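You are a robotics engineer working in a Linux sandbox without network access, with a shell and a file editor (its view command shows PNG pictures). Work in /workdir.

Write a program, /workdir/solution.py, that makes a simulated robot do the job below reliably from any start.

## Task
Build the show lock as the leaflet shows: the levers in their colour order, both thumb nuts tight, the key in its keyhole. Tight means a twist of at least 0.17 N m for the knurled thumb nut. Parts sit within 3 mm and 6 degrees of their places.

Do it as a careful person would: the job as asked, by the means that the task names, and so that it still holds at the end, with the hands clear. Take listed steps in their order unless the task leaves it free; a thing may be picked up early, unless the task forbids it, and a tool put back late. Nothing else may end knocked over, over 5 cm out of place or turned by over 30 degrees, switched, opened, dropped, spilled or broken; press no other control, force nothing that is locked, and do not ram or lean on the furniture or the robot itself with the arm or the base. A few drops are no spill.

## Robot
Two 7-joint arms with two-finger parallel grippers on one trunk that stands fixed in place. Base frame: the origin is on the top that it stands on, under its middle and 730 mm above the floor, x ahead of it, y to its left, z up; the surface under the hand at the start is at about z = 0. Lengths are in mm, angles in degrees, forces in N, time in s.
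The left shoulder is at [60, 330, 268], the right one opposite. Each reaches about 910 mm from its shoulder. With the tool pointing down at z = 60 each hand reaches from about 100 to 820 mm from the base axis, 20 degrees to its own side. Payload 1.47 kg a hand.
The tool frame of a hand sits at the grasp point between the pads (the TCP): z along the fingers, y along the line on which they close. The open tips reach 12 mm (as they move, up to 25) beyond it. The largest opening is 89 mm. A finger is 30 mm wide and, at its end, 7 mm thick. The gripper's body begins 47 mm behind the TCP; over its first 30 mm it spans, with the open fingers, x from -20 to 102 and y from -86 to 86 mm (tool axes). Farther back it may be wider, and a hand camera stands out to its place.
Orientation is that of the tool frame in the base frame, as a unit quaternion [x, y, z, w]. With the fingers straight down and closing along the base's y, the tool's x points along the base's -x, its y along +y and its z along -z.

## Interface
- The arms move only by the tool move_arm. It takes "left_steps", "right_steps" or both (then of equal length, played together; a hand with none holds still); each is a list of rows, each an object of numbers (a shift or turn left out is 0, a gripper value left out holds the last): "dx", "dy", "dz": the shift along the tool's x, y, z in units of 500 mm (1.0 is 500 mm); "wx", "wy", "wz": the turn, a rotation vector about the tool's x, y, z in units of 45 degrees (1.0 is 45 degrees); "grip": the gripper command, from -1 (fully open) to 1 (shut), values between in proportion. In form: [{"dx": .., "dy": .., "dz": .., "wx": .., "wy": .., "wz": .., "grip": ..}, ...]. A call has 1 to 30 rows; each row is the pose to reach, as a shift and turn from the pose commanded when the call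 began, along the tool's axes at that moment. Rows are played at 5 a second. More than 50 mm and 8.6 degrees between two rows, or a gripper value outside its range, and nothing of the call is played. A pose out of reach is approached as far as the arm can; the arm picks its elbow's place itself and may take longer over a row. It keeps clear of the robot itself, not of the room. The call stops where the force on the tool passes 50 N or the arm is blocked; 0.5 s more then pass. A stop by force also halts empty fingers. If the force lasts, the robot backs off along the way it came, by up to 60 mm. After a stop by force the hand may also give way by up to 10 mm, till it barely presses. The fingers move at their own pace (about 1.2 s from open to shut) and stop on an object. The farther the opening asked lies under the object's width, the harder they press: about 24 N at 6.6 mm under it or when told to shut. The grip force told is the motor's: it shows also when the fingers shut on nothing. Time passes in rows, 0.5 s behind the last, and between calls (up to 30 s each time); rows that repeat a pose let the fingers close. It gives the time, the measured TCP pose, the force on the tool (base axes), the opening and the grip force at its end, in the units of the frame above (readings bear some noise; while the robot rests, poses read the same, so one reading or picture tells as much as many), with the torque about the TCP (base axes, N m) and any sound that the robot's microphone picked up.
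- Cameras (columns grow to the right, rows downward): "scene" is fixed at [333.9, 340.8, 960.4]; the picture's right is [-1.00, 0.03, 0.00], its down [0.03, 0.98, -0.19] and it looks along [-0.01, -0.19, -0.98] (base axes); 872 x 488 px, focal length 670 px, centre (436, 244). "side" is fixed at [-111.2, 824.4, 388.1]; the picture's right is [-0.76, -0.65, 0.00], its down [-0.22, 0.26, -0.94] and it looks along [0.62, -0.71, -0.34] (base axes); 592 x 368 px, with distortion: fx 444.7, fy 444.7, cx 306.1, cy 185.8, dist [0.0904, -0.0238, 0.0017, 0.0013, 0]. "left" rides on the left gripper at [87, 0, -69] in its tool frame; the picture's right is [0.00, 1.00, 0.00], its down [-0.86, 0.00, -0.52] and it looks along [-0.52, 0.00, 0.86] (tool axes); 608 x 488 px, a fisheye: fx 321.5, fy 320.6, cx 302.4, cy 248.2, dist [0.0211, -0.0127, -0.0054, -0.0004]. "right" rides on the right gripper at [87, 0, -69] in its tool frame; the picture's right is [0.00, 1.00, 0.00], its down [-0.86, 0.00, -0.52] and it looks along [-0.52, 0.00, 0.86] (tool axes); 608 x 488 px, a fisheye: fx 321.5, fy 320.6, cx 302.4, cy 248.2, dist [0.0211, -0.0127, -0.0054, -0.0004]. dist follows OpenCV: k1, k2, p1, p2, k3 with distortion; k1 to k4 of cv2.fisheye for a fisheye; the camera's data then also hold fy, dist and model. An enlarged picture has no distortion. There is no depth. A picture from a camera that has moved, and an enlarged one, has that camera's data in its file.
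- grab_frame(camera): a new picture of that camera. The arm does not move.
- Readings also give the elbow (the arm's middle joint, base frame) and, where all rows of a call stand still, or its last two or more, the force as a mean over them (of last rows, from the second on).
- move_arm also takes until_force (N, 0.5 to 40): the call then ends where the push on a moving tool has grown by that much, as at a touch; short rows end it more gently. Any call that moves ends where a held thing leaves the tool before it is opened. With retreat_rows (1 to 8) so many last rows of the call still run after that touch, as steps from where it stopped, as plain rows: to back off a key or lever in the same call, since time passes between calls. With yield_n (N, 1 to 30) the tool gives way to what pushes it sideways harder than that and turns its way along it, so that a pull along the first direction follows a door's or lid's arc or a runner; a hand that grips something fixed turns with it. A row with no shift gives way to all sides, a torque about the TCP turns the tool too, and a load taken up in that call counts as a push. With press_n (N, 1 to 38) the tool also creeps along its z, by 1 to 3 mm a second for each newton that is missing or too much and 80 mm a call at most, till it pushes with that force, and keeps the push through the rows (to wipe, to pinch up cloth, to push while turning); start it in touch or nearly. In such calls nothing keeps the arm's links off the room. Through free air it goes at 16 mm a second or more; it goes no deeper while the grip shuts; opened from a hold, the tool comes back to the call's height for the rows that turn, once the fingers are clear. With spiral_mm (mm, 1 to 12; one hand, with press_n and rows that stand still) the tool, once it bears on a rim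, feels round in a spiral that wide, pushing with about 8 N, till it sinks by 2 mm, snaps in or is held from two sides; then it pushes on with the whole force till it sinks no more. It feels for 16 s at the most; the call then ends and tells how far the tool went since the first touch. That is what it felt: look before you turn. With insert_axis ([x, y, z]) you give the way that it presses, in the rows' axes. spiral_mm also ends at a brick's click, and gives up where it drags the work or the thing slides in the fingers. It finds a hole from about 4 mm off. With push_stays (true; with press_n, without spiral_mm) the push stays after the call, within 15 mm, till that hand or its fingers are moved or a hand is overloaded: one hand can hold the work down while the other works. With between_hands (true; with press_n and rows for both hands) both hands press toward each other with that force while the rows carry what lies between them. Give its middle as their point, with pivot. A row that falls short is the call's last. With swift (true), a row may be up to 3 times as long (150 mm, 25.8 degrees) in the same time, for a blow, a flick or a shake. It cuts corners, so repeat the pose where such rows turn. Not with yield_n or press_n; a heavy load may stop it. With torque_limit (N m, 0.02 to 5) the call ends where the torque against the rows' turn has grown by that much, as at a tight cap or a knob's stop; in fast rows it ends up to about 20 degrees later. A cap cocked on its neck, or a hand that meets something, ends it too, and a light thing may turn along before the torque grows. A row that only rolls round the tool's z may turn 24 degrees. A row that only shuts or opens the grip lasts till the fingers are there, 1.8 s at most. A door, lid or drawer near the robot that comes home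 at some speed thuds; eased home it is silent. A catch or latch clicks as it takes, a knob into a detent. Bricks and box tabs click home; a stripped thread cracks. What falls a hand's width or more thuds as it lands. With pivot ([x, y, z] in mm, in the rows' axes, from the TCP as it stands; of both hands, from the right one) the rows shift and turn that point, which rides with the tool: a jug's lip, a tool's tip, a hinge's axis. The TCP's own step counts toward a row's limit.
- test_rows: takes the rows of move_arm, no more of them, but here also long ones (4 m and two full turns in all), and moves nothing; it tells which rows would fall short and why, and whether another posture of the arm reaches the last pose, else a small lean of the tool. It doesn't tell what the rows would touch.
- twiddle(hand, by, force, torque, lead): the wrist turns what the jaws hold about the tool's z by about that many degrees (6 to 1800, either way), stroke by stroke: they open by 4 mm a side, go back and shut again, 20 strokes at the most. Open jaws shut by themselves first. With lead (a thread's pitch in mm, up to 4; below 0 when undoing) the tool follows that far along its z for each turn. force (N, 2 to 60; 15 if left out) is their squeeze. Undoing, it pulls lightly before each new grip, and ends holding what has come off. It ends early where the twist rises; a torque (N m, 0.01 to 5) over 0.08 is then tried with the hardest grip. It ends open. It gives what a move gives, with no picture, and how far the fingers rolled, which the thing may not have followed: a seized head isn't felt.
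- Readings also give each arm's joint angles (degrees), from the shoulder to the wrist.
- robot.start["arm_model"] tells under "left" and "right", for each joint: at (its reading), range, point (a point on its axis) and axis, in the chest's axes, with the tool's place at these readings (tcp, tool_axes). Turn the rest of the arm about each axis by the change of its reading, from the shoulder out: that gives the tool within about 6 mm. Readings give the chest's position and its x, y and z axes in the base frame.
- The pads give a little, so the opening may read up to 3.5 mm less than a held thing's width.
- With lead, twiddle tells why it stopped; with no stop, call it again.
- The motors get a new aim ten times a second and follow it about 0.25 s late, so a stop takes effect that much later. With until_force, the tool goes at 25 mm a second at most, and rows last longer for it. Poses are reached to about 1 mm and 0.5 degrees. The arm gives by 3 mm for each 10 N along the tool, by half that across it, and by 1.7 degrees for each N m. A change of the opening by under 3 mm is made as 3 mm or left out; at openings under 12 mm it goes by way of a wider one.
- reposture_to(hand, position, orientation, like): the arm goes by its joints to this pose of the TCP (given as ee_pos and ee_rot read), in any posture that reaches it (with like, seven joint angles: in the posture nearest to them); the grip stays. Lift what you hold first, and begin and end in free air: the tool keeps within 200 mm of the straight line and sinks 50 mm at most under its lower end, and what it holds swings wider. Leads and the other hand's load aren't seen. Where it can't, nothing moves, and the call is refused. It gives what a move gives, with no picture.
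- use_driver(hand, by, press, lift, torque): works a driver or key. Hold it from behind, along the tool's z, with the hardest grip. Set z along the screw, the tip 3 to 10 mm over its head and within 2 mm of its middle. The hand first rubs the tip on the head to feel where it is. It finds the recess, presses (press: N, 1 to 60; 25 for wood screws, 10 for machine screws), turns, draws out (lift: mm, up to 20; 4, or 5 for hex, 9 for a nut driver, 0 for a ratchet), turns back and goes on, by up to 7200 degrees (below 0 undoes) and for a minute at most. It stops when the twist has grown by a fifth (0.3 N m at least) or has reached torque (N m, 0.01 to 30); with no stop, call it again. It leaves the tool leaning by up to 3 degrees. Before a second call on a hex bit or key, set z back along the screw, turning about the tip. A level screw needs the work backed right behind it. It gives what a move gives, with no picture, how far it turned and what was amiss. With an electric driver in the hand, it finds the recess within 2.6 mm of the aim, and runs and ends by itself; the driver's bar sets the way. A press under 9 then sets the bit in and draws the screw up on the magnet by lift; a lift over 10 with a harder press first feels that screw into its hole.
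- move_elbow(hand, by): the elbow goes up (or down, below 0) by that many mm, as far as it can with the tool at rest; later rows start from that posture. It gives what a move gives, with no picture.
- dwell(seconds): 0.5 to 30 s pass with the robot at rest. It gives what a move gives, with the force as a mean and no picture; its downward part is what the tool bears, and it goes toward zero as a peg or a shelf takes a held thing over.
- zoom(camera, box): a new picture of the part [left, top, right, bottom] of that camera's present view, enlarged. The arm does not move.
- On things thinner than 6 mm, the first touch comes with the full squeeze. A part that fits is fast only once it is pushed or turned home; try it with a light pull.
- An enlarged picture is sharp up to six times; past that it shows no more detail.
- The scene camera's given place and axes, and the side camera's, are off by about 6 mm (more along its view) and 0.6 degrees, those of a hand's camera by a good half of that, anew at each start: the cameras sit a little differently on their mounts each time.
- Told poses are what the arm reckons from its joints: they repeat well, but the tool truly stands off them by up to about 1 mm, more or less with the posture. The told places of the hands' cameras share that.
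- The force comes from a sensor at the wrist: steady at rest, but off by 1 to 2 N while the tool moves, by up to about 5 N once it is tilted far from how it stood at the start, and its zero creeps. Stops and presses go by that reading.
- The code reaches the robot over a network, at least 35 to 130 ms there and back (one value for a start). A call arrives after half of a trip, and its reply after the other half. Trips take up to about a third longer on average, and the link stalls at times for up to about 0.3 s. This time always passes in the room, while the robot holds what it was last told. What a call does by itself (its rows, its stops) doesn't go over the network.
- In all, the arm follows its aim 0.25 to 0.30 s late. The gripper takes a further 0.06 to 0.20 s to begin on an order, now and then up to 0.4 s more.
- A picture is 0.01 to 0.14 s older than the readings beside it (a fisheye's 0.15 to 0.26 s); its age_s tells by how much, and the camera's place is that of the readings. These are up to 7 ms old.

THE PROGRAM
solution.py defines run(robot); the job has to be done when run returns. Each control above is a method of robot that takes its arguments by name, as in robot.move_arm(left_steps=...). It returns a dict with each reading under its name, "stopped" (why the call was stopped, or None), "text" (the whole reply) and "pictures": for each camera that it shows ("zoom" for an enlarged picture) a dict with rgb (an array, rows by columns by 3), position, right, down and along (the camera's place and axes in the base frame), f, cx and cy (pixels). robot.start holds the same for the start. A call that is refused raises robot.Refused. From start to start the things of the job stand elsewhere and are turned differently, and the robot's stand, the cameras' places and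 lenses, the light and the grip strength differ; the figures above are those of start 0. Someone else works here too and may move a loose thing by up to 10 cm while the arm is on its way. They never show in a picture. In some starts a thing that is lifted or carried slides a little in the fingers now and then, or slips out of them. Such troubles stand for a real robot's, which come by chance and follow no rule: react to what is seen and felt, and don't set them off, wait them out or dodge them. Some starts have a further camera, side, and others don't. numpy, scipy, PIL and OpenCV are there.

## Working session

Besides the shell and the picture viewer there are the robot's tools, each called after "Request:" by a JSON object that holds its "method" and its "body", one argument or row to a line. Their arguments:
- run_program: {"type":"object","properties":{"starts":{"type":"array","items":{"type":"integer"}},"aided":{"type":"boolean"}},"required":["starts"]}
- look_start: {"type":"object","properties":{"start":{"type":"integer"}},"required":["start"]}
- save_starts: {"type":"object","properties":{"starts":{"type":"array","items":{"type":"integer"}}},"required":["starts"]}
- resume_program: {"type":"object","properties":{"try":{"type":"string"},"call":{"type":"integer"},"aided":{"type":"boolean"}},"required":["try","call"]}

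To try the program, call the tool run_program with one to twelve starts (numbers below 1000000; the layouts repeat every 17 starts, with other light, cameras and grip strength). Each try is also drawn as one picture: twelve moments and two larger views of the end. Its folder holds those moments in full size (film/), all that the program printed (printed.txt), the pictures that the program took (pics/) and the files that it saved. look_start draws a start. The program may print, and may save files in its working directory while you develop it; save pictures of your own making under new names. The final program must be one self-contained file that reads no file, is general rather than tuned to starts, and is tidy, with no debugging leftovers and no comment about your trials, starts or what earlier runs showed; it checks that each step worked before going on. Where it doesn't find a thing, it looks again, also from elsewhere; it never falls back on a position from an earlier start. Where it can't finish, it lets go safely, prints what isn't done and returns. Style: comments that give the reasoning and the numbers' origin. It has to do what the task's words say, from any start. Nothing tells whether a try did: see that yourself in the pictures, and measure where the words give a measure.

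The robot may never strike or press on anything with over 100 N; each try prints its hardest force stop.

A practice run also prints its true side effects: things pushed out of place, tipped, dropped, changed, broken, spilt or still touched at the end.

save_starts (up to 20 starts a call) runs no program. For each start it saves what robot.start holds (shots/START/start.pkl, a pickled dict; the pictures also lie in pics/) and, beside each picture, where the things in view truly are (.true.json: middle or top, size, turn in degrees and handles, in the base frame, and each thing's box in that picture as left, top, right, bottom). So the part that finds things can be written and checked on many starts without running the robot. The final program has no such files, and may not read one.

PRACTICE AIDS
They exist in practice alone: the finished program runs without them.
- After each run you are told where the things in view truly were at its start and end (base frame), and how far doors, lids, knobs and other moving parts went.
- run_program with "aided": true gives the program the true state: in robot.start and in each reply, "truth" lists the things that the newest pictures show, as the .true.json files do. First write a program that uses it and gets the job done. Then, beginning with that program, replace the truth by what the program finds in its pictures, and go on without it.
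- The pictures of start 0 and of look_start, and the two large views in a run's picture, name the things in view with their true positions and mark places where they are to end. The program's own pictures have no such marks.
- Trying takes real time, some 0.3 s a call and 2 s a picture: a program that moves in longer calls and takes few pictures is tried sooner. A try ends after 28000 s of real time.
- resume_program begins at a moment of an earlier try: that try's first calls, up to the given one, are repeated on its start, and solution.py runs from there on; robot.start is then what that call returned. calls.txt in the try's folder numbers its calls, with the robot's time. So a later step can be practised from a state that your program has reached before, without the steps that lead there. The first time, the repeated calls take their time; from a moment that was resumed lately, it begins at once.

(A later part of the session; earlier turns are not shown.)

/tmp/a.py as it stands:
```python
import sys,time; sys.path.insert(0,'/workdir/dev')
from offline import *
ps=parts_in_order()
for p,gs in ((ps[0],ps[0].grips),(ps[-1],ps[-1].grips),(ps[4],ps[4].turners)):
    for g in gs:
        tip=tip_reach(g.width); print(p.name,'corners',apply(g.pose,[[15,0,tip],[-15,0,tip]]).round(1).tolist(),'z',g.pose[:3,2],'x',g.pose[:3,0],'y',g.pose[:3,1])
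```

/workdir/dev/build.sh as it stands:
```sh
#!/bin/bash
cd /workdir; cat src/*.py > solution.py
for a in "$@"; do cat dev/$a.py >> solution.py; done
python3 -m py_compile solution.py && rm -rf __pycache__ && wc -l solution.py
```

```bash
cd /workdir; dev/build.sh debug; mkdir -p keep/src_023; cp src/*.py keep/src_023/; python3 -m pyflakes <(cat src/*.py) 2>&1 | head
```

```text
2316 solution.py
python3.13: No module named pyflakes
```

Request:
{"method": "run_program", "body": {
  "starts": [69,70,71,72,73,74,75,76,78,80,81,85],
  "aided": true
}}

```text
start 69: the program ran to its end; ended at 1739 s after 876 calls; force stops 0; side effects: none; picture: runs/023_start69/film.png
truly, at the start (base frame, mm): show lock case middle [277.0, 306.0, 31.0], turned 165.0 degrees; lock bolt middle [345.0, 472.0, 10.0], turned 1.0 degrees; red lock lever middle [473.0, 362.0, 20.0], turned -7.0 degrees; blue lock lever middle [461.0, 259.0, 20.0], turned -7.0 degrees; gold lock lever middle [449.0, 156.0, 20.0], turned -7.0 degrees; green lock lever middle [467.0, 311.0, 20.0], turned -7.0 degrees; purple lock lever middle [455.0, 207.0, 20.0], turned -7.0 degrees; pivot collar middle [175.0, 169.0, 21.0], turned -76.0 degrees; latch bar middle [233.0, 413.0, 10.0], turned 0.0 degrees; handle follower middle [109.0, 139.0, 16.0], turned -165.0 degrees; keyway sleeve middle [245.0, -12.0, 12.0], turned 129.0 degrees; clear lock cover middle [402.0, 64.0, 22.0], turned 84.0 degrees; show lock key middle [455.0, 454.0, 45.0], turned -82.0 degrees; knurled thumb nut middle [109.0, 411.0, 7.0], turned 8.0 degrees; knurled thumb nut middle [410.0, 528.0, 7.0], turned -134.0 degrees; cover rest middle [336.0, 87.0, 9.0], turned -97.0 degrees
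truly, at the end (base frame, mm): show lock case middle [311.0, 301.0, 31.0], turned 165.0 degrees; lock bolt middle [290.0, 305.0, 33.0], turned 165.0 degrees; red lock lever middle [311.0, 299.0, 28.0], turned 164.0 degrees; blue lock lever middle [312.0, 299.0, 30.0], turned 164.0 degrees; gold lock lever middle [311.0, 299.0, 34.0], turned 164.0 degrees; green lock lever middle [312.0, 299.0, 37.0], turned 163.0 degrees; purple lock lever middle [311.0, 299.0, 40.0], turned 163.0 degrees; pivot collar middle [332.0, 294.0, 44.0], turned -34.0 degrees; latch bar middle [278.0, 276.0, 33.0], turned 164.0 degrees; handle follower middle [347.0, 265.0, 39.0], turned 165.0 degrees; keyway sleeve middle [316.0, 328.0, 35.0], turned 165.0 degrees; clear lock cover middle [311.0, 302.0, 59.0], turned 165.0 degrees; show lock key middle [317.0, 330.0, 62.0], turned 165.0 degrees; knurled thumb nut middle [367.0, 319.0, 58.0], turned 17.0 degrees; knurled thumb nut middle [257.0, 295.0, 58.0], turned 179.0 degrees; swarf pan middle [369.0, -517.0, 9.0], turned -90.0 degrees
[336s c200] Another attempt is needed: the right arm has fallen short of its goal.
[552s c321] Another attempt is needed: the left arm has fallen short of its goal.
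[1657s c816] Another attempt is needed: the key is not to be seen in its place.
[1729s c872] The lock is built.
[1739s c876] real 3505 s, cpu 85

start 70: the program ran to its end; ended at 1446 s after 726 calls; force stops 0; side effects: none; picture: runs/023_start70/film.png
truly, at the start (base frame, mm): show lock case middle [327.0, 168.0, 31.0], turned -92.0 degrees; lock bolt middle [281.0, 314.0, 10.0], turned -19.0 degrees; red lock lever middle [472.0, 271.0, 20.0], turned 0.0 degrees; blue lock lever middle [472.0, 167.0, 20.0], turned 0.0 degrees; gold lock lever middle [473.0, 64.0, 20.0], turned -2.0 degrees; green lock lever middle [472.0, 219.0, 20.0], turned 0.0 degrees; purple lock lever middle [472.0, 115.0, 20.0], turned 0.0 degrees; pivot collar middle [269.0, 35.0, 21.0], turned -58.0 degrees; latch bar middle [171.0, 409.0, 10.0], turned 41.0 degrees; handle follower middle [146.0, 153.0, 16.0], turned 40.0 degrees; keyway sleeve middle [223.0, 138.0, 12.0], turned -17.0 degrees; clear lock cover middle [432.0, -19.0, 25.0], turned -71.0 degrees; show lock key middle [485.0, 351.0, 45.0], turned -88.0 degrees; knurled thumb nut middle [460.0, 432.0, 7.0], turned 80.0 degrees; knurled thumb nut middle [356.0, 401.0, 7.0], turned 48.0 degrees; cover rest middle [369.0, -18.0, 9.0], turned -90.0 degrees
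truly, at the end (base frame, mm): show lock case middle [327.0, 168.0, 31.0], turned -92.0 degrees; lock bolt middle [328.0, 147.0, 33.0], turned -92.0 degrees; red lock lever middle [329.0, 169.0, 28.0], turned -93.0 degrees; blue lock lever middle [329.0, 169.0, 30.0], turned -93.0 degrees; gold lock lever middle [329.0, 169.0, 34.0], turned -92.0 degrees; green lock lever middle [329.0, 169.0, 37.0], turned -93.0 degrees; purple lock lever middle [329.0, 169.0, 40.0], turned -93.0 degrees; pivot collar middle [330.0, 190.0, 44.0], turned -31.0 degrees; latch bar middle [359.0, 141.0, 33.0], turned -93.0 degrees; handle follower middle [354.0, 211.0, 39.0], turned 88.0 degrees; keyway sleeve middle [300.0, 166.0, 35.0], turned -92.0 degrees; clear lock cover middle [327.0, 167.0, 59.0], turned -92.0 degrees; show lock key middle [301.0, 167.0, 62.0], turned -92.0 degrees; knurled thumb nut middle [345.0, 117.0, 58.0], turned 46.0 degrees; knurled thumb nut middle [297.0, 219.0, 58.0], turned -24.0 degrees; uncut steel key middle [474.0, -492.0, 19.0], turned -90.0 degrees
[267s c160] Another attempt is needed: the part has slipped out of the fingers.
[1164s c642] Another attempt is needed: the part has slipped out of the fingers.
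[1433s c722] The lock is built.
[1446s c726] real 3143 s, cpu 87

start 71: the program ran to its end; ended at 1264 s after 605 calls; force stops 0; side effects: none; picture: runs/023_start71/film.png
truly, at the start (base frame, mm): show lock case middle [220.0, 153.0, 31.0], turned -7.0 degrees; lock bolt middle [212.0, 304.0, 10.0], turned -3.0 degrees; red lock lever middle [478.0, 265.0, 20.0], turned 0.0 degrees; blue lock lever middle [478.0, 161.0, 20.0], turned 0.0 degrees; gold lock lever middle [478.0, 57.0, 20.0], turned 0.0 degrees; green lock lever middle [478.0, 213.0, 20.0], turned 0.0 degrees; purple lock lever middle [478.0, 109.0, 20.0], turned 0.0 degrees; pivot collar middle [250.0, 21.0, 21.0], turned -88.0 degrees; latch bar middle [328.0, 395.0, 10.0], turned 69.0 degrees; handle follower middle [236.0, -110.0, 16.0], turned -118.0 degrees; keyway sleeve middle [209.0, 48.0, 12.0], turned 95.0 degrees; clear lock cover middle [358.0, -59.0, 30.0], turned -88.0 degrees; show lock key middle [480.0, 363.0, 45.0], turned -109.0 degrees; knurled thumb nut middle [386.0, 425.0, 7.0], turned -146.0 degrees; knurled thumb nut middle [381.0, 178.0, 7.0], turned 17.0 degrees; cover rest middle [358.0, -59.0, 9.0], turned -88.0 degrees
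truly, at the end (base frame, mm): show lock case middle [220.0, 153.0, 31.0], turned -8.0 degrees; lock bolt middle [241.0, 152.0, 33.0], turned -8.0 degrees; red lock lever middle [219.0, 155.0, 28.0], turned -8.0 degrees; blue lock lever middle [220.0, 155.0, 30.0], turned -8.0 degrees; gold lock lever middle [219.0, 155.0, 34.0], turned -7.0 degrees; green lock lever middle [219.0, 155.0, 37.0], turned -8.0 degrees; purple lock lever middle [219.0, 156.0, 40.0], turned -8.0 degrees; pivot collar middle [199.0, 158.0, 44.0], turned -73.0 degrees; latch bar middle [250.0, 182.0, 33.0], turned -9.0 degrees; handle follower middle [179.0, 185.0, 39.0], turned -8.0 degrees; keyway sleeve middle [219.0, 126.0, 35.0], turned -4.0 degrees; clear lock cover middle [221.0, 153.0, 59.0], turned -8.0 degrees; show lock key middle [219.0, 126.0, 62.0], turned -8.0 degrees; knurled thumb nut middle [166.0, 128.0, 58.0], turned 113.0 degrees; knurled thumb nut middle [272.0, 165.0, 58.0], turned -10.0 degrees; uncut steel key middle [474.0, -492.0, 19.0], turned -90.0 degrees
[1250s c600] The lock is built.
[1264s c605] real 2941 s, cpu 58

start 72: the program ran to its end; ended at 1277 s after 619 calls; force stops 0; side effects: none; picture: runs/023_start72/film.png
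truly, at the start (base frame, mm): show lock case middle [267.0, 154.0, 31.0], turned 82.0 degrees; lock bolt middle [215.0, 333.0, 10.0], turned -178.0 degrees; red lock lever middle [478.0, 265.0, 20.0], turned 0.0 degrees; blue lock lever middle [478.0, 161.0, 20.0], turned 0.0 degrees; gold lock lever middle [478.0, 57.0, 20.0], turned 0.0 degrees; green lock lever middle [478.0, 213.0, 20.0], turned 0.0 degrees; purple lock lever middle [478.0, 109.0, 20.0], turned 0.0 degrees; pivot collar middle [387.0, 119.0, 21.0], turned -106.0 degrees; latch bar middle [121.0, 102.0, 10.0], turned 90.0 degrees; handle follower middle [263.0, -57.0, 16.0], turned -8.0 degrees; keyway sleeve middle [442.0, -86.0, 12.0], turned -19.0 degrees; clear lock cover middle [343.0, -61.0, 30.0], turned -94.0 degrees; show lock key middle [420.0, 390.0, 45.0], turned -81.0 degrees; knurled thumb nut middle [332.0, 307.0, 7.0], turned -117.0 degrees; knurled thumb nut middle [291.0, 412.0, 7.0], turned 154.0 degrees; show lock leaflet middle [643.0, 161.0, 133.0], turned -90.0 degrees
truly, at the end (base frame, mm): show lock case middle [266.0, 154.0, 31.0], turned 83.0 degrees; lock bolt middle [267.0, 176.0, 33.0], turned 83.0 degrees; red lock lever middle [264.0, 153.0, 28.0], turned 83.0 degrees; blue lock lever middle [265.0, 153.0, 30.0], turned 83.0 degrees; gold lock lever middle [264.0, 153.0, 34.0], turned 83.0 degrees; green lock lever middle [264.0, 153.0, 37.0], turned 82.0 degrees; purple lock lever middle [264.0, 153.0, 40.0], turned 83.0 degrees; pivot collar middle [261.0, 133.0, 44.0], turned -103.0 degrees; latch bar middle [237.0, 183.0, 33.0], turned 82.0 degrees; handle follower middle [235.0, 113.0, 39.0], turned 83.0 degrees; keyway sleeve middle [294.0, 153.0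, 35.0], turned 82.0 degrees; clear lock cover middle [266.0, 154.0, 59.0], turned 83.0 degrees; show lock key middle [294.0, 153.0, 62.0], turned 83.0 degrees; knurled thumb nut middle [253.0, 206.0, 58.0], turned -166.0 degrees; knurled thumb nut middle [292.0, 100.0, 58.0], turned 80.0 degrees; uncut steel key middle [474.0, -492.0, 19.0], turned -90.0 degrees
[1259s c614] The lock is built.
[1277s c619] real 3038 s, cpu 54

start 73: the program ran to its end; ended at 1293 s after 679 calls; force stops 0; side effects: none; picture: runs/023_start73/film.png
truly, at the start (base frame, mm): show lock case middle [314.0, 161.0, 31.0], turned -90.0 degrees; lock bolt middle [292.0, 308.0, 10.0], turned 10.0 degrees; red lock lever middle [478.0, 265.0, 20.0], turned 0.0 degrees; blue lock lever middle [478.0, 161.0, 20.0], turned 0.0 degrees; gold lock lever middle [478.0, 57.0, 20.0], turned 0.0 degrees; green lock lever middle [478.0, 213.0, 20.0], turned 0.0 degrees; purple lock lever middle [478.0, 109.0, 20.0], turned 0.0 degrees; pivot collar middle [188.0, 67.0, 21.0], turned -127.0 degrees; latch bar middle [205.0, 372.0, 10.0], turned 165.0 degrees; handle follower middle [193.0, -45.0, 16.0], turned 33.0 degrees; keyway sleeve middle [408.0, 60.0, 12.0], turned -165.0 degrees; clear lock cover middle [473.0, -46.0, 12.0], turned -102.0 degrees; show lock key middle [363.0, 421.0, 45.0], turned -114.0 degrees; knurled thumb nut middle [506.0, 363.0, 7.0], turned 64.0 degrees; knurled thumb nut middle [191.0, 275.0, 7.0], turned -107.0 degrees; show lock leaflet middle [643.0, 161.0, 133.0], turned -90.0 degrees
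truly, at the end (base frame, mm): show lock case middle [313.0, 161.0, 31.0], turned -90.0 degrees; lock bolt middle [315.0, 139.0, 33.0], turned -90.0 degrees; red lock lever middle [316.0, 162.0, 28.0], turned -90.0 degrees; blue lock lever middle [316.0, 163.0, 31.0], turned -90.0 degrees; gold lock lever middle [315.0, 162.0, 34.0], turned -91.0 degrees; green lock lever middle [315.0, 163.0, 37.0], turned -90.0 degrees; purple lock lever middle [315.0, 163.0, 40.0], turned -90.0 degrees; pivot collar middle [316.0, 183.0, 44.0], turned -102.0 degrees; latch bar middle [346.0, 137.0, 33.0], turned -91.0 degrees; handle follower middle [339.0, 206.0, 39.0], turned 90.0 degrees; keyway sleeve middle [287.0, 159.0, 35.0], turned -88.0 degrees; clear lock cover middle [313.0, 161.0, 59.0], turned -90.0 degrees; show lock key middle [287.0, 159.0, 62.0], turned -90.0 degrees; knurled thumb nut middle [281.0, 211.0, 58.0], turned -25.0 degrees; knurled thumb nut middle [332.0, 111.0, 58.0], turned -171.0 degrees; uncut steel key middle [474.0, -492.0, 19.0], turned -90.0 degrees
[1199s c615] Another attempt is needed: the key is not to be seen in its place.
[1280s c675] The lock is built.
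[1293s c679] real 3008 s, cpu 67

start 74: the program ran to its end; ended at 1394 s after 719 calls; force stops 0; side effects: none; picture: runs/023_start74/film.png
truly, at the start (base frame, mm): show lock case middle [318.0, 158.0, 31.0], turned -93.0 degrees; lock bolt middle [172.0, 254.0, 10.0], turned 13.0 degrees; red lock lever middle [478.0, 265.0, 20.0], turned 0.0 degrees; blue lock lever middle [478.0, 161.0, 20.0], turned 0.0 degrees; gold lock lever middle [478.0, 57.0, 20.0], turned 0.0 degrees; green lock lever middle [478.0, 213.0, 20.0], turned 0.0 degrees; purple lock lever middle [478.0, 109.0, 20.0], turned 0.0 degrees; pivot collar middle [173.0, 117.0, 21.0], turned -117.0 degrees; latch bar middle [199.0, 317.0, 10.0], turned -12.0 degrees; handle follower middle [135.0, 64.0, 16.0], turned 31.0 degrees; keyway sleeve middle [243.0, 35.0, 12.0], turned -38.0 degrees; clear lock cover middle [426.0, -65.0, 25.0], turned -168.0 degrees; show lock key middle [472.0, 392.0, 45.0], turned -86.0 degrees; knurled thumb nut middle [352.0, 340.0, 7.0], turned -103.0 degrees; knurled thumb nut middle [413.0, 359.0, 7.0], turned -90.0 degrees; cover rest middle [360.0, -42.0, 9.0], turned -73.0 degrees
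truly, at the end (base frame, mm): show lock case middle [318.0, 158.0, 31.0], turned -93.0 degrees; lock bolt middle [318.0, 137.0, 33.0], turned -93.0 degrees; red lock lever middle [320.0, 159.0, 28.0], turned -93.0 degrees; blue lock lever middle [319.0, 159.0, 30.0], turned -93.0 degrees; gold lock lever middle [320.0, 159.0, 34.0], turned -91.0 degrees; green lock lever middle [319.0, 159.0, 37.0], turned -92.0 degrees; purple lock lever middle [320.0, 159.0, 40.0], turned -92.0 degrees; pivot collar middle [321.0, 179.0, 44.0], turned -91.0 degrees; latch bar middle [350.0, 132.0, 33.0], turned -94.0 degrees; handle follower middle [346.0, 201.0, 39.0], turned 87.0 degrees; keyway sleeve middle [291.0, 157.0, 35.0], turned -91.0 degrees; clear lock cover middle [318.0, 158.0, 59.0], turned -93.0 degrees; show lock key middle [289.0, 157.0, 62.0], turned -93.0 degrees; knurled thumb nut middle [335.0, 107.0, 58.0], turned -176.0 degrees; knurled thumb nut middle [288.0, 209.0, 58.0], turned -150.0 degrees; uncut steel key middle [474.0, -492.0, 19.0], turned -90.0 degrees
[564s c372] Another attempt is needed: the part has slipped out of the fingers.
[674s c441] Another attempt is needed: the part has slipped out of the fingers.
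[1100s c637] Another attempt is needed: the nut has slid too far in the fingers.
[1381s c715] The lock is built.
[1394s c719] real 3245 s, cpu 93

start 75: the program ran to its end; ended at 2096 s after 1115 calls; force stops 0; side effects: none; picture: runs/023_start75/film.png
truly, at the start (base frame, mm): show lock case middle [173.0, 157.0, 31.0], turned 99.0 degrees; lock bolt middle [208.0, 308.0, 10.0], turned 8.0 degrees; red lock lever middle [489.0, 260.0, 20.0], turned -1.0 degrees; blue lock lever middle [487.0, 156.0, 20.0], turned -1.0 degrees; gold lock lever middle [485.0, 52.0, 20.0], turned -1.0 degrees; green lock lever middle [488.0, 208.0, 20.0], turned -1.0 degrees; purple lock lever middle [486.0, 104.0, 20.0], turned -1.0 degrees; pivot collar middle [263.0, -2.0, 21.0], turned -101.0 degrees; latch bar middle [203.0, 416.0, 10.0], turned -53.0 degrees; handle follower middle [403.0, 297.0, 16.0], turned 124.0 degrees; keyway sleeve middle [206.0, -72.0, 12.0], turned 57.0 degrees; clear lock cover middle [379.0, 37.0, 27.0], turned 94.0 degrees; show lock key middle [436.0, 388.0, 45.0], turned -115.0 degrees; knurled thumb nut middle [411.0, 149.0, 7.0], turned 134.0 degrees; knurled thumb nut middle [369.0, 390.0, 7.0], turned -81.0 degrees; cover rest middle [350.0, -8.0, 9.0], turned -89.0 degrees
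truly, at the end (base frame, mm): show lock case middle [192.0, 125.0, 31.0], turned 100.0 degrees; lock bolt middle [186.0, 145.0, 33.0], turned 100.0 degrees; red lock lever middle [190.0, 124.0, 28.0], turned 100.0 degrees; blue lock lever middle [190.0, 124.0, 30.0], turned 100.0 degrees; gold lock lever middle [190.0, 124.0, 34.0], turned 100.0 degrees; green lock lever middle [190.0, 123.0, 37.0], turned 100.0 degrees; purple lock lever middle [190.0, 123.0, 40.0], turned 100.0 degrees; pivot collar middle [194.0, 103.0, 44.0], turned -99.0 degrees; latch bar middle [155.0, 144.0, 33.0], turned 99.0 degrees; handle follower middle [174.0, 76.0, 39.0], turned 102.0 degrees; keyway sleeve middle [218.0, 131.0, 35.0], turned 101.0 degrees; clear lock cover middle [192.0, 124.0, 59.0], turned 100.0 degrees; show lock key middle [219.0, 132.0, 62.0], turned 100.0 degrees; knurled thumb nut middle [164.0, 171.0, 58.0], turned -165.0 degrees; knurled thumb nut middle [232.0, 81.0, 58.0], turned -155.0 degrees; uncut steel key middle [474.0, -492.0, 19.0], turned -90.0 degrees
[435s c255] Another attempt is needed: the bolt has slid too far in the fingers.
[970s c615] Another attempt is needed: the part has slipped out of the fingers.
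[1552s c792] Another attempt is needed: the key does not go in.
[1691s c877] Another attempt is needed: the part has slipped out of the fingers.
[1902s c985] Another attempt is needed: the left arm has fallen short of its goal.
[1977s c1028] Another attempt is needed: the key is not to be seen in its place.
[2081s c1110] The lock is built.
[2096s c1115] real 4139 s, cpu 165

start 76: the program ran to its end; ended at 4482 s after 1850 calls; force stops 0; side effects: none; picture: runs/023_start76/film.png
truly, at the start (base frame, mm): show lock case middle [276.0, 131.0, 31.0], turned -90.0 degrees; lock bolt middle [233.0, 252.0, 10.0], turned -1.0 degrees; red lock lever middle [428.0, 215.0, 20.0], turned 0.0 degrees; blue lock lever middle [428.0, 111.0, 20.0], turned 0.0 degrees; gold lock lever middle [428.0, 7.0, 20.0], turned 0.0 degrees; green lock lever middle [428.0, 163.0, 20.0], turned 0.0 degrees; purple lock lever middle [428.0, 59.0, 20.0], turned 0.0 degrees; pivot collar middle [265.0, 2.0, 21.0], turned -93.0 degrees; latch bar middle [276.0, 338.0, 10.0], turned -53.0 degrees; handle follower middle [143.0, 2.0, 16.0], turned -38.0 degrees; keyway sleeve middle [128.0, 118.0, 12.0], turned 14.0 degrees; clear lock cover middle [197.0, -130.0, 21.0], turned 3.0 degrees; show lock key middle [378.0, 307.0, 45.0], turned -71.0 degrees; knurled thumb nut middle [533.0, 332.0, 7.0], turned 58.0 degrees; knurled thumb nut middle [125.0, 261.0, 7.0], turned 74.0 degrees; show lock leaflet middle [596.0, 72.0, 133.0], turned -88.0 degrees
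truly, at the end (base frame, mm): show lock case middle [276.0, 131.0, 31.0], turned -90.0 degrees; lock bolt middle [278.0, 110.0, 33.0], turned -90.0 degrees; red lock lever middle [278.0, 132.0, 28.0], turned -90.0 degrees; blue lock lever middle [278.0, 133.0, 31.0], turned -90.0 degrees; gold lock lever middle [278.0, 132.0, 34.0], turned -90.0 degrees; green lock lever middle [278.0, 133.0, 37.0], turned -89.0 degrees; purple lock lever middle [278.0, 132.0, 40.0], turned -90.0 degrees; pivot collar middle [279.0, 153.0, 44.0], turned -83.0 degrees; latch bar middle [309.0, 106.0, 33.0], turned -91.0 degrees; handle follower middle [302.0, 176.0, 39.0], turned -90.0 degrees; keyway sleeve middle [249.0, 129.0, 35.0], turned -90.0 degrees; clear lock cover middle [276.0, 131.0, 59.0], turned -90.0 degrees; show lock key middle [248.0, 129.0, 62.0], turned -90.0 degrees; knurled thumb nut middle [296.0, 81.0, 58.0], turned -86.0 degrees; knurled thumb nut middle [244.0, 181.0, 58.0], turned -101.0 degrees; carriage leaflet middle [593.0, -439.0, 133.0], turned -90.0 degrees
[1333s c611] Another attempt is needed: the key is not to be seen in its place.
[1466s c704] Another attempt is needed: the key does not go in.
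[2481s c1065] Another attempt is needed: the key is not to be seen in its place.
[2598s c1155] Another attempt is needed: the key does not go in.
[4396s c1800] Another attempt is needed: the key does not go in.
[4467s c1845] The lock is built.
[4482s c1850] real 7822 s, cpu 1724

start 78: the program ran to its end; ended at 1543 s after 820 calls; force stops 0; side effects: none; picture: runs/023_start78/film.png
truly, at the start (base frame, mm): show lock case middle [216.0, 118.0, 31.0], turned 93.0 degrees; lock bolt middle [339.0, 202.0, 10.0], turned -102.0 degrees; red lock lever middle [428.0, 215.0, 20.0], turned 0.0 degrees; blue lock lever middle [428.0, 111.0, 20.0], turned 0.0 degrees; gold lock lever middle [428.0, 7.0, 20.0], turned 0.0 degrees; green lock lever middle [428.0, 163.0, 20.0], turned 0.0 degrees; purple lock lever middle [428.0, 59.0, 20.0], turned 0.0 degrees; pivot collar middle [223.0, -57.0, 21.0], turned -70.0 degrees; latch bar middle [418.0, 379.0, 10.0], turned 137.0 degrees; handle follower middle [390.0, -171.0, 16.0], turned 139.0 degrees; keyway sleeve middle [186.0, -132.0, 12.0], turned 76.0 degrees; clear lock cover middle [344.0, -57.0, 30.0], turned -28.0 degrees; show lock key middle [427.0, 285.0, 45.0], turned -89.0 degrees; knurled thumb nut middle [283.0, 323.0, 7.0], turned 35.0 degrees; knurled thumb nut middle [203.0, 289.0, 7.0], turned -109.0 degrees; key block middle [424.0, 285.0, 15.0], turned -89.0 degrees
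truly, at the end (base frame, mm): show lock case middle [216.0, 118.0, 31.0], turned 93.0 degrees; lock bolt middle [213.0, 140.0, 33.0], turned 93.0 degrees; red lock lever middle [214.0, 116.0, 28.0], turned 93.0 degrees; blue lock lever middle [214.0, 116.0, 30.0], turned 93.0 degrees; gold lock lever middle [214.0, 116.0, 34.0], turned 93.0 degrees; green lock lever middle [214.0, 117.0, 37.0], turned 95.0 degrees; purple lock lever middle [214.0, 116.0, 40.0], turned 93.0 degrees; pivot collar middle [216.0, 96.0, 44.0], turned -54.0 degrees; latch bar middle [182.0, 142.0, 33.0], turned 92.0 degrees; handle follower middle [193.0, 72.0, 39.0], turned -87.0 degrees; keyway sleeve middle [243.0, 121.0, 35.0], turned 89.0 degrees; clear lock cover middle [216.0, 118.0, 59.0], turned 93.0 degrees; show lock key middle [243.0, 120.0, 62.0], turned 93.0 degrees; knurled thumb nut middle [251.0, 69.0, 58.0], turned 28.0 degrees; knurled thumb nut middle [194.0, 167.0, 58.0], turned -154.0 degrees; carriage leaflet middle [593.0, -439.0, 133.0], turned -90.0 degrees
[630s c427] Another attempt is needed: the part has slipped out of the fingers.
[664s c455] Another attempt is needed: the part has slipped out of the fingers.
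[747s c509] Another attempt is needed: the part has slipped out of the fingers.
[806s c548] Another attempt is needed: the fingers do not hold the purple lever as they should.
[1527s c815] The lock is built.
[1543s c820] real 3297 s, cpu 72

start 80: the program ran to its end; ended at 3599 s after 1871 calls; force stops 0; side effects: none; picture: runs/023_start80/film.png
truly, at the start (base frame, mm): show lock case middle [277.0, 167.0, 31.0], turned 175.0 degrees; lock bolt middle [192.0, 314.0, 10.0], turned 3.0 degrees; red lock lever middle [478.0, 265.0, 20.0], turned 0.0 degrees; blue lock lever middle [478.0, 161.0, 20.0], turned 0.0 degrees; gold lock lever middle [478.0, 57.0, 20.0], turned 0.0 degrees; green lock lever middle [478.0, 213.0, 20.0], turned 0.0 degrees; purple lock lever middle [478.0, 109.0, 20.0], turned 0.0 degrees; pivot collar middle [286.0, 28.0, 21.0], turned -96.0 degrees; latch bar middle [185.0, 376.0, 10.0], turned -2.0 degrees; handle follower middle [71.0, 127.0, 16.0], turned 96.0 degrees; keyway sleeve middle [249.0, -22.0, 12.0], turned 60.0 degrees; clear lock cover middle [348.0, -73.0, 30.0], turned -177.0 degrees; show lock key middle [343.0, 334.0, 45.0], turned -76.0 degrees; knurled thumb nut middle [333.0, 274.0, 7.0], turned 15.0 degrees; knurled thumb nut middle [338.0, 426.0, 7.0], turned 176.0 degrees; show lock leaflet middle [638.0, 107.0, 133.0], turned -90.0 degrees
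truly, at the end (base frame, mm): show lock case middle [276.0, 166.0, 31.0], turned 175.0 degrees; lock bolt middle [255.0, 166.0, 33.0], turned 175.0 degrees; red lock lever middle [278.0, 164.0, 28.0], turned 175.0 degrees; blue lock lever middle [278.0, 164.0, 30.0], turned 175.0 degrees; gold lock lever middle [278.0, 164.0, 34.0], turned 175.0 degrees; green lock lever middle [278.0, 164.0, 37.0], turned 175.0 degrees; purple lock lever middle [278.0, 164.0, 40.0], turned 176.0 degrees; pivot collar middle [299.0, 163.0, 44.0], turned -80.0 degrees; latch bar middle [249.0, 135.0, 33.0], turned 175.0 degrees; handle follower middle [319.0, 137.0, 39.0], turned -4.0 degrees; keyway sleeve middle [277.0, 193.0, 35.0], turned 176.0 degrees; clear lock cover middle [277.0, 166.0, 59.0], turned 175.0 degrees; show lock key middle [461.0, -120.0, 3.0], turned 61.0 degrees; knurled thumb nut middle [225.0, 151.0, 58.0], turned 24.0 degrees; knurled thumb nut middle [329.0, 194.0, 58.0], turned 108.0 degrees; uncut steel key middle [474.0, -492.0, 19.0], turned -90.0 degrees
[266s c156] Another attempt is needed: the fingers do not hold the latch bar as they should.
[393s c238] Another attempt is needed: the part has slipped out of the fingers.
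[633s c355] Another attempt is needed: the part has slipped out of the fingers.
[826s c470] Another attempt is needed: the part has slipped out of the fingers.
[1805s c914] Another attempt is needed: the key is not to be seen in its place.
[1928s c1006] Another attempt is needed: the key does not go in.
[2338s c1142] Another attempt is needed: no arm can get at the key.
[2578s c1281] Another attempt is needed: the right arm has fallen short of its goal.
[2628s c1309] Another attempt is needed: the part has slipped out of the fingers.
[3194s c1647] Another attempt is needed: the part has slipped out of the fingers.
[3589s c1866] Giving up: 30 attempts at the key have failed. Not done: key.
[3599s c1871] real 5516 s, cpu 601

start 81: the program ran to its end; ended at 1725 s after 857 calls; force stops 0; side effects: none; picture: runs/023_start81/film.png
truly, at the start (base frame, mm): show lock case middle [242.0, 117.0, 31.0], turned -179.0 degrees; lock bolt middle [296.0, 230.0, 10.0], turned -171.0 degrees; red lock lever middle [487.0, 219.0, 20.0], turned 0.0 degrees; blue lock lever middle [487.0, 115.0, 20.0], turned 0.0 degrees; gold lock lever middle [487.0, 11.0, 20.0], turned 0.0 degrees; green lock lever middle [487.0, 167.0, 20.0], turned 0.0 degrees; purple lock lever middle [487.0, 63.0, 20.0], turned 0.0 degrees; pivot collar middle [235.0, -60.0, 21.0], turned -120.0 degrees; latch bar middle [327.0, 316.0, 10.0], turned 164.0 degrees; handle follower middle [118.0, 70.0, 16.0], turned 101.0 degrees; keyway sleeve middle [172.0, -55.0, 12.0], turned -73.0 degrees; clear lock cover middle [376.0, -79.0, 30.0], turned 87.0 degrees; show lock key middle [488.0, 298.0, 45.0], turned -113.0 degrees; knurled thumb nut middle [416.0, 364.0, 7.0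], turned 52.0 degrees; knurled thumb nut middle [412.0, 163.0, 7.0], turned 20.0 degrees; cover rest middle [366.0, -54.0, 9.0], turned -84.0 degrees
truly, at the end (base frame, mm): show lock case middle [241.0, 117.0, 31.0], turned -179.0 degrees; lock bolt middle [220.0, 115.0, 33.0], turned -179.0 degrees; red lock lever middle [243.0, 116.0, 28.0], turned -180.0 degrees; blue lock lever middle [243.0, 115.0, 31.0], turned -179.0 degrees; gold lock lever middle [242.0, 116.0, 34.0], turned -179.0 degrees; green lock lever middle [243.0, 116.0, 37.0], turned -179.0 degrees; purple lock lever middle [243.0, 115.0, 40.0], turned -179.0 degrees; pivot collar middle [263.0, 116.0, 44.0], turned -103.0 degrees; latch bar middle [217.0, 84.0, 33.0], turned 180.0 degrees; handle follower middle [287.0, 91.0, 39.0], turned 1.0 degrees; keyway sleeve middle [240.0, 144.0, 35.0], turned -179.0 degrees; clear lock cover middle [242.0, 117.0, 59.0], turned -179.0 degrees; show lock key middle [240.0, 145.0, 62.0], turned -180.0 degrees; knurled thumb nut middle [291.0, 150.0, 58.0], turned -5.0 degrees; knurled thumb nut middle [192.0, 97.0, 58.0], turned -42.0 degrees; brass pattern key middle [474.0, -478.0, 19.0], turned -90.0 degrees
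[230s c146] Another attempt is needed: the fingers do not hold the latch bar as they should.
[528s c324] Another attempt is needed: the right arm has fallen short of its goal.
[1420s c678] Another attempt is needed: the key is not to be seen in its place.
[1546s c768] Another attempt is needed: the key does not go in.
[1705s c852] The lock is built.
[1725s c857] real 3740 s, cpu 89

start 85: the program ran to its end; ended at 1321 s after 644 calls; force stops 0; side effects: none; picture: runs/023_start85/film.png
truly, at the start (base frame, mm): show lock case middle [297.0, 143.0, 31.0], turned 17.0 degrees; lock bolt middle [237.0, 355.0, 10.0], turned 2.0 degrees; red lock lever middle [473.0, 252.0, 20.0], turned 1.0 degrees; blue lock lever middle [475.0, 148.0, 20.0], turned 1.0 degrees; gold lock lever middle [477.0, 44.0, 20.0], turned 1.0 degrees; green lock lever middle [474.0, 200.0, 20.0], turned 1.0 degrees; purple lock lever middle [476.0, 96.0, 20.0], turned 1.0 degrees; pivot collar middle [249.0, -11.0, 21.0], turned -89.0 degrees; latch bar middle [203.0, 405.0, 10.0], turned -4.0 degrees; handle follower middle [272.0, 264.0, 16.0], turned 77.0 degrees; keyway sleeve middle [98.0, 82.0, 12.0], turned -179.0 degrees; clear lock cover middle [335.0, -47.0, 30.0], turned 93.0 degrees; show lock key middle [423.0, 353.0, 45.0], turned -74.0 degrees; knurled thumb nut middle [293.0, 411.0, 7.0], turned 116.0 degrees; knurled thumb nut middle [195.0, 269.0, 7.0], turned -70.0 degrees; cover rest middle [364.0, -38.0, 9.0], turned -84.0 degrees
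truly, at the end (base frame, mm): show lock case middle [297.0, 143.0, 31.0], turned 17.0 degrees; lock bolt middle [318.0, 152.0, 33.0], turned 17.0 degrees; red lock lever middle [296.0, 145.0, 28.0], turned 17.0 degrees; blue lock lever middle [296.0, 145.0, 31.0], turned 17.0 degrees; gold lock lever middle [295.0, 146.0, 34.0], turned 17.0 degrees; green lock lever middle [296.0, 145.0, 37.0], turned 17.0 degrees; purple lock lever middle [295.0, 145.0, 40.0], turned 17.0 degrees; pivot collar middle [276.0, 139.0, 44.0], turned -56.0 degrees; latch bar middle [311.0, 182.0, 33.0], turned 16.0 degrees; handle follower middle [247.0, 155.0, 39.0], turned 17.0 degrees; keyway sleeve middle [307.0, 118.0, 35.0], turned 17.0 degrees; clear lock cover middle [298.0, 144.0, 59.0], turned 17.0 degrees; show lock key middle [307.0, 118.0, 62.0], turned 16.0 degrees; knurled thumb nut middle [258.0, 98.0, 58.0], turned 40.0 degrees; knurled thumb nut middle [339.0, 176.0, 58.0], turned -128.0 degrees; uncut steel key middle [474.0, -492.0, 19.0], turned -90.0 degrees
[1309s c640] The lock is built.
[1321s c644] real 3131 s, cpu 86
```

```bash
cd /workdir; cat dev/l.sh; for s in 69 70 71 72 73 74 75 76 78 80 81 85; do echo "== $s"; grep -E ">>> key" runs/023_start$s/log.txt | head -5; done
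```

```text
#!/bin/bash
# l.sh RUN from to [all]: log lines between sim times
f=/workdir/runs/$1/log.txt
awk -v a=$2 -v b=$3 '{t=substr($1,2)+0} t>=a&&t<=b' $f | if [ -n "$4" ]; then cat; else grep -v "^[^]]*\] *\(  \|travel\|feel\|settle\)"; fi | cut -c1-${W:-210}
== 69
[1657s c816] inspect >>> key [3.7 3.8] [-0.9 -1.  -0.2  3.8 -0.1  0.3]
[1729s c872] inspect >>> key [1.6 3.2] [-0.7  0.6 -0.2  3.1  0.3  0.6]
== 70
[1433s c722] inspect >>> key [0.4 1. ] [-0.4 -0.1 -0.1 -0.6  0.4  0.7]
== 71
[1250s c600] inspect >>> key [0.5 1.2] [ 0.1  0.2 -0.4  0.3  0.3  1.2]
== 72
[1259s c614] inspect >>> key [1.1 0.6] [ 0.2 -0.8 -0.1  0.4 -0.2 -0.4]
== 73
[1199s c615] inspect >>> key [2.9 4.5] [ 0.  -0.1 -0.2  4.1  0.3  1.7]
[1280s c675] inspect >>> key [0.7 2.2] [ 0.4 -0.6  0.  -1.1  0.5  1.8]
== 74
[1381s c715] inspect >>> key [2.2 4.3] [-0.5  0.1  0.4  2.9  2.4  1.9]
== 75
[1977s c1028] inspect >>> key [3.7 4.2] [-0.9 -0.7 -0.2  4.1 -0.3  0.9]
[2081s c1110] inspect >>> key [1.  1.4] [-1.7  0.3  0.   0.5  1.   0.8]
== 76
[1333s c611] inspect >>> key [2.7 3.8] [ 0.7 -0.1 -0.3  3.7 -0.1  1. ]
[2481s c1065] inspect >>> key [5.1 1.9] [-0.2 -5.7 -0.6 -1.1 -1.4 -0.7]
[4467s c1845] inspect >>> key [0.7 0.9] [ 1.  -0.5  0.2  0.1 -0.9 -0.1]
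== 78
[1527s c815] inspect >>> key [0.5 2.3] [-0.6  0.5 -0.3  0.5  0.3 -2.2]
== 80
[1805s c914] inspect >>> key [2.9 5.4] [ 2.9  0.2 -0.   4.3 -2.8  1.5]
== 81
[1420s c678] inspect >>> key [3.2 6. ] [-3.6  0.4 -0.3  4.9  3.4 -0.3]
[1705s c852] inspect >>> key [0.9 0.7] [-0.3  0.4  0.8  0.6 -0.1  0.3]
== 85
[1309s c640] inspect >>> key [0.2 0.9] [-0.5  0.1 -0.   0.5  0.7 -0.1]
```

```bash
cd /workdir; awk '/=== key/{f=1} f' runs/023_start73/log.txt | grep -v "test:" | cut -c1-210 | head -90
```

```text
[1156s c583] plan === key (363.9,420.4,6.3 y-113.7 l1.9) left cost 4.3 gap 14.0 pick [ 17. 315.  88. -41.  -0.   2.   0.] place [-37. 282. 105.  37.]
[1162s c585] travel left [ 17. 314. 202. -41.] J [-31. -32.  12. 150.   9.  60. -49.] elbow [-29. 264. 544.]
[1163s c587]   fit BLOCK 1.00 (360.5,422.4,0.4 y-113.8 l0.2)
[1163s c587]   fit KEY 0.85 (364.3,421.1,6.2 y-111.7 l2.3)
[1168s c590] feel left 0.08 off [ 0.38 -0.06  0.08 -0.05  0.    0.  ] F [0.0, 0.3, 0.2]
[1171s c592] settle [-0.03  0.33  0.16 -0.05  0.    0.  ]
[1172s c594]   fit KEY 0.88 (364.8,420.8,6.4 y-113.8 l1.9)
[1172s c594] look_at_held key change [ 0.47 -0.33  0.02 -0.05 -0.01 -0.  ] gap 4.0
[1179s c596] travel left [-37. 282. 182.  37.] J [-10. -49.  43. 154.  33.  69.   7.] elbow [-125.  260.  490.]
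[1180s c598]   fit KEY 0.94 (284.6,160.1,100.1 y-90.5 l0.8)
[1180s c598] look_at_held key change [ 0.26 -0.2   0.33 -0.02 -0.8  -0.01] gap 4.0
[1180s c599]   fit CASE 0.89 (313.1,161.5,0.0 y-90.2 l0.1)
[1184s c601] feel left -0.19 off [-0.48  0.03 -0.17  0.23  0.18  0.18] F [0.4, 0.1, 0.0]
[1185s c603]   fit KEY 1.00 (286.3,158.9,55.5 y-90.0 l0.3)
[1185s c603] look_at_held key change [-0.12  0.34 -0.76 -0.03  0.36  0.01] gap 4.0
[1185s c604]   fit CASE 0.98 (313.4,161.3,0.1 y-90.2 l0.0)
[1185s c604] settle [-0.45  0.23  0.02  0.23  0.27  0.22]
[1189s c605]    move_arm {'until_force': 4} | stopped in row 18 (left hand): TOUCH line, as far along as the tool got [285.6, 158.8, 105.4] F [0.3, 0.1, 0.7] M [-0.05, 0.09, 0.0] gap 4.0
[1189s c605] feel left 1.72 off [-0.12 -0.61  1.72  0.11 -0.    0.12] F [0.3, 0.1, 0.7]
[1195s c609]   fit CASE 0.87 (313.2,161.7,0.0 y-90.3 l0.1)
[1195s c610]   fit KEY 0.87 (285.6,159.7,22.9 y-89.2 l4.0)
[1198s c612] travel left [-39. 267. 163.  37.] J [  6. -71.  50. 171.  43.  58.  14.] elbow [-208.  318.  396.]
[1199s c614]   fit CASE 0.94 (313.2,161.6,0.1 y-90.2 l0.0)
[1199s c615]   fit KEY 0.72 (285.6,159.6,22.6 y-88.5 l4.1)
[1199s c615] inspect >>> key [2.9 4.5] [ 0.  -0.1 -0.2  4.1  0.3  1.7]
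[1199s c615] install TROUBLE the key is not to be seen in its place
[1199s c615] PRINT Another attempt is needed: the key is not to be seen in its place.
[1201s c616] recover done
[1206s c618] travel left [ 15. 307. 170.  62.] J [-57. -55.  55. 159.  32.  53.  44.] elbow [-24. 119. 461.]
[1207s c620]   fit BLOCK 1.00 (360.2,422.8,0.3 y-113.7 l0.2)
[1207s c620]   fit KEY 0.17 (363.9,421.2,6.3 y-119.7 l2.0)
[1211s c622] travel left [ 17. 301. 170.  13.] J [-40. -52.  31. 170.  30.  41.  -5.] elbow [-81. 179. 482.]
[1212s c624]   fit BLOCK 1.00 (360.8,422.9,0.4 y-113.7 l0.2)
[1212s c624]   fit KEY 0.05 (364.7,421.4,6.3 y-117.1 l2.2)
[1216s c626] travel left [ 19. 306. 170. -49.] J [-27. -38.  -2. 164.  22.  46. -72.] elbow [-65. 269. 531.]
[1217s c628]   fit BLOCK 1.00 (360.6,423.0,0.4 y-113.7 l0.2)
[1217s c628]   fit KEY 0.31 (364.4,421.5,6.4 y-112.8 l2.0)
[1217s c629]   fit BLOCK 1.00 (360.5,423.0,0.5 y-113.7 l0.1)
[1221s c631] travel left [-37. 282. 199. -43.] J [  9. -51.  16. 164.  35.  60. -76.] elbow [-136.  345.  492.]
[1222s c633]   fit CASE 0.97 (313.0,160.8,0.0 y-90.2 l0.0)
[1222s c634]   fit KEY 0.81 (282.4,159.7,20.1 y-89.9 l1.2)
[1222s c635] fallen? key [278. 176.  46.] True 0.65 (342.8,198.9,53.8 y69.3 l91.7)
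[1222s c636] fallen? key [308. 167.  46.] True 0.58 (328.7,175.4,52.4 y-149.6 l95.5)
[1222s c637] fallen? key [286. 159.  61.] True 0.60 (270.7,156.0,42.5 y2.8 l89.6)
[1233s c639] travel left [-44. 315. 149. -42.] J [ -6. -20.  56. 141.   4.  66. -42.] elbow [ -5. 279. 554.]
[1234s c641]   fit KEYw 0.83 (286.9,158.8,23.4 y-90.1 l4.8)
[1234s c641]   fit KEYw 0.05 (322.7,161.1,11.3 y-89.0 l88.7)
[1234s c642]   fit CASE 0.93 (313.0,161.3,-0.0 y-90.3 l0.0)
[1234s c642] confirm key True (286.9,158.8,23.4 y-90.1 l4.8)
[1234s c642] find key (286.9,158.8,23.4 y-90.1 l4.8)
[1240s c644] travel left [-40. 400. 329. -42.] J [ -7. -20.  39. 115.  13.  81. -54.] elbow [  1. 290. 557.]
[1242s c645]    reposture_to {'hand': 'left', 'position': [366.41777724759123, 72.88495612538429, 330.0], 'like': [40.0, -20, 0, 120, 0, 75, np.float64(-41.857508854828666)], 'orientation': [0.7555247861422425,
[1242s c647] plan === key (286.9,158.8,23.4 y-90.1 l4.8) left cost 1.3 gap 14.0 pick [-38. 278. 105.  38.  -0.   5.   0.] place [-37. 283. 105.  37.]
[1248s c649] travel left [-38. 274. 220.  38.] J [ 28. -45.  11. 156.   6.  65.  33.] elbow [-94. 400. 513.]
[1249s c651]   fit KEY 0.80 (286.8,159.4,23.3 y-87.4 l4.8)
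[1254s c654] feel left -1.13 off [-0.85 -0.14 -1.12  0.11  0.22  0.17] F [0.3, 0.0, 0.3]
[1257s c656] settle [-0.47 -0.02  0.3   0.23  0.22  0.17]
[1258s c658]   fit KEY 0.88 (287.5,159.1,23.4 y-87.4 l4.8)
[1258s c658] look_at_held key change [ 0.62  0.07  0.01 -0.17  0.   -0.  ] gap 4.0
[1263s c660] travel left [-37. 282. 182.  37.] J [ 26. -36.  10. 156.   7.  60.  31.] elbow [-62. 379. 535.]
[1264s c662]   fit KEY 0.94 (284.3,160.2,99.6 y-90.5 l0.9)
[1264s c662] look_at_held key change [ 0.34 -0.26 -0.2   0.04 -1.06 -0.01] gap 4.0
[1264s c663]   fit CASE 0.93 (313.3,161.6,0.0 y-90.2 l0.0)
[1268s c665] feel left -0.38 off [ 0.11  0.41 -0.36  0.01 -0.08  0.06] F [0.3, 0.0, -0.1]
[1268s c667]   fit KEY 0.94 (286.3,160.0,55.2 y-90.2 l0.4)
[1268s c667] look_at_held key change [-0.07  0.05 -0.63 -0.04  0.2  -0.  ] gap 4.0
[1268s c668]   fit CASE 0.94 (313.5,161.5,0.1 y-90.2 l0.0)
[1270s c669] settle [-0.2  -0.32 -0.08  0.02 -0.18  0.01]
[1274s c670]    move_arm {'until_force': 4} | stopped in row 18 (left hand): TOUCH line, as far along as the tool got [286.1, 158.6, 105.8] F [0.1, 0.0, 0.7] M [0.02, 0.05, 0.0] gap 4.0
[1274s c670] feel left 2.42 off [-0.44 -0.4   2.42 -0.    0.11  0.  ] F [0.1, 0.0, 0.7]
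[1280s c674]   fit CASE 0.86 (313.5,161.5,0.0 y-90.2 l0.0)
[1280s c675]   fit KEY 0.84 (285.4,159.2,22.8 y-88.4 l1.2)
[1280s c675] inspect >>> key [0.7 2.2] [ 0.4 -0.6  0.  -1.1  0.5  1.8]
[1280s c675] PRINT The lock is built.
[1282s c676] recover done
[1289s c678] travel left [ 55. 400. 330.  -0.] J [-13. -20. -35. 116. -11.  80.  10.] elbow [ -3. 347. 559.]
[1293s c679]    reposture_to {'hand': 'left', 'position': [289.43057454041843, 657.6608177155967, 330.0], 'like': [-150, 44, 121, 113, -37, 94, 33], 'orientation': [0.8870108331782218, 0.46174861323503374, -5.4
[1293s c679] PRINT real 3008 s, cpu 67
```

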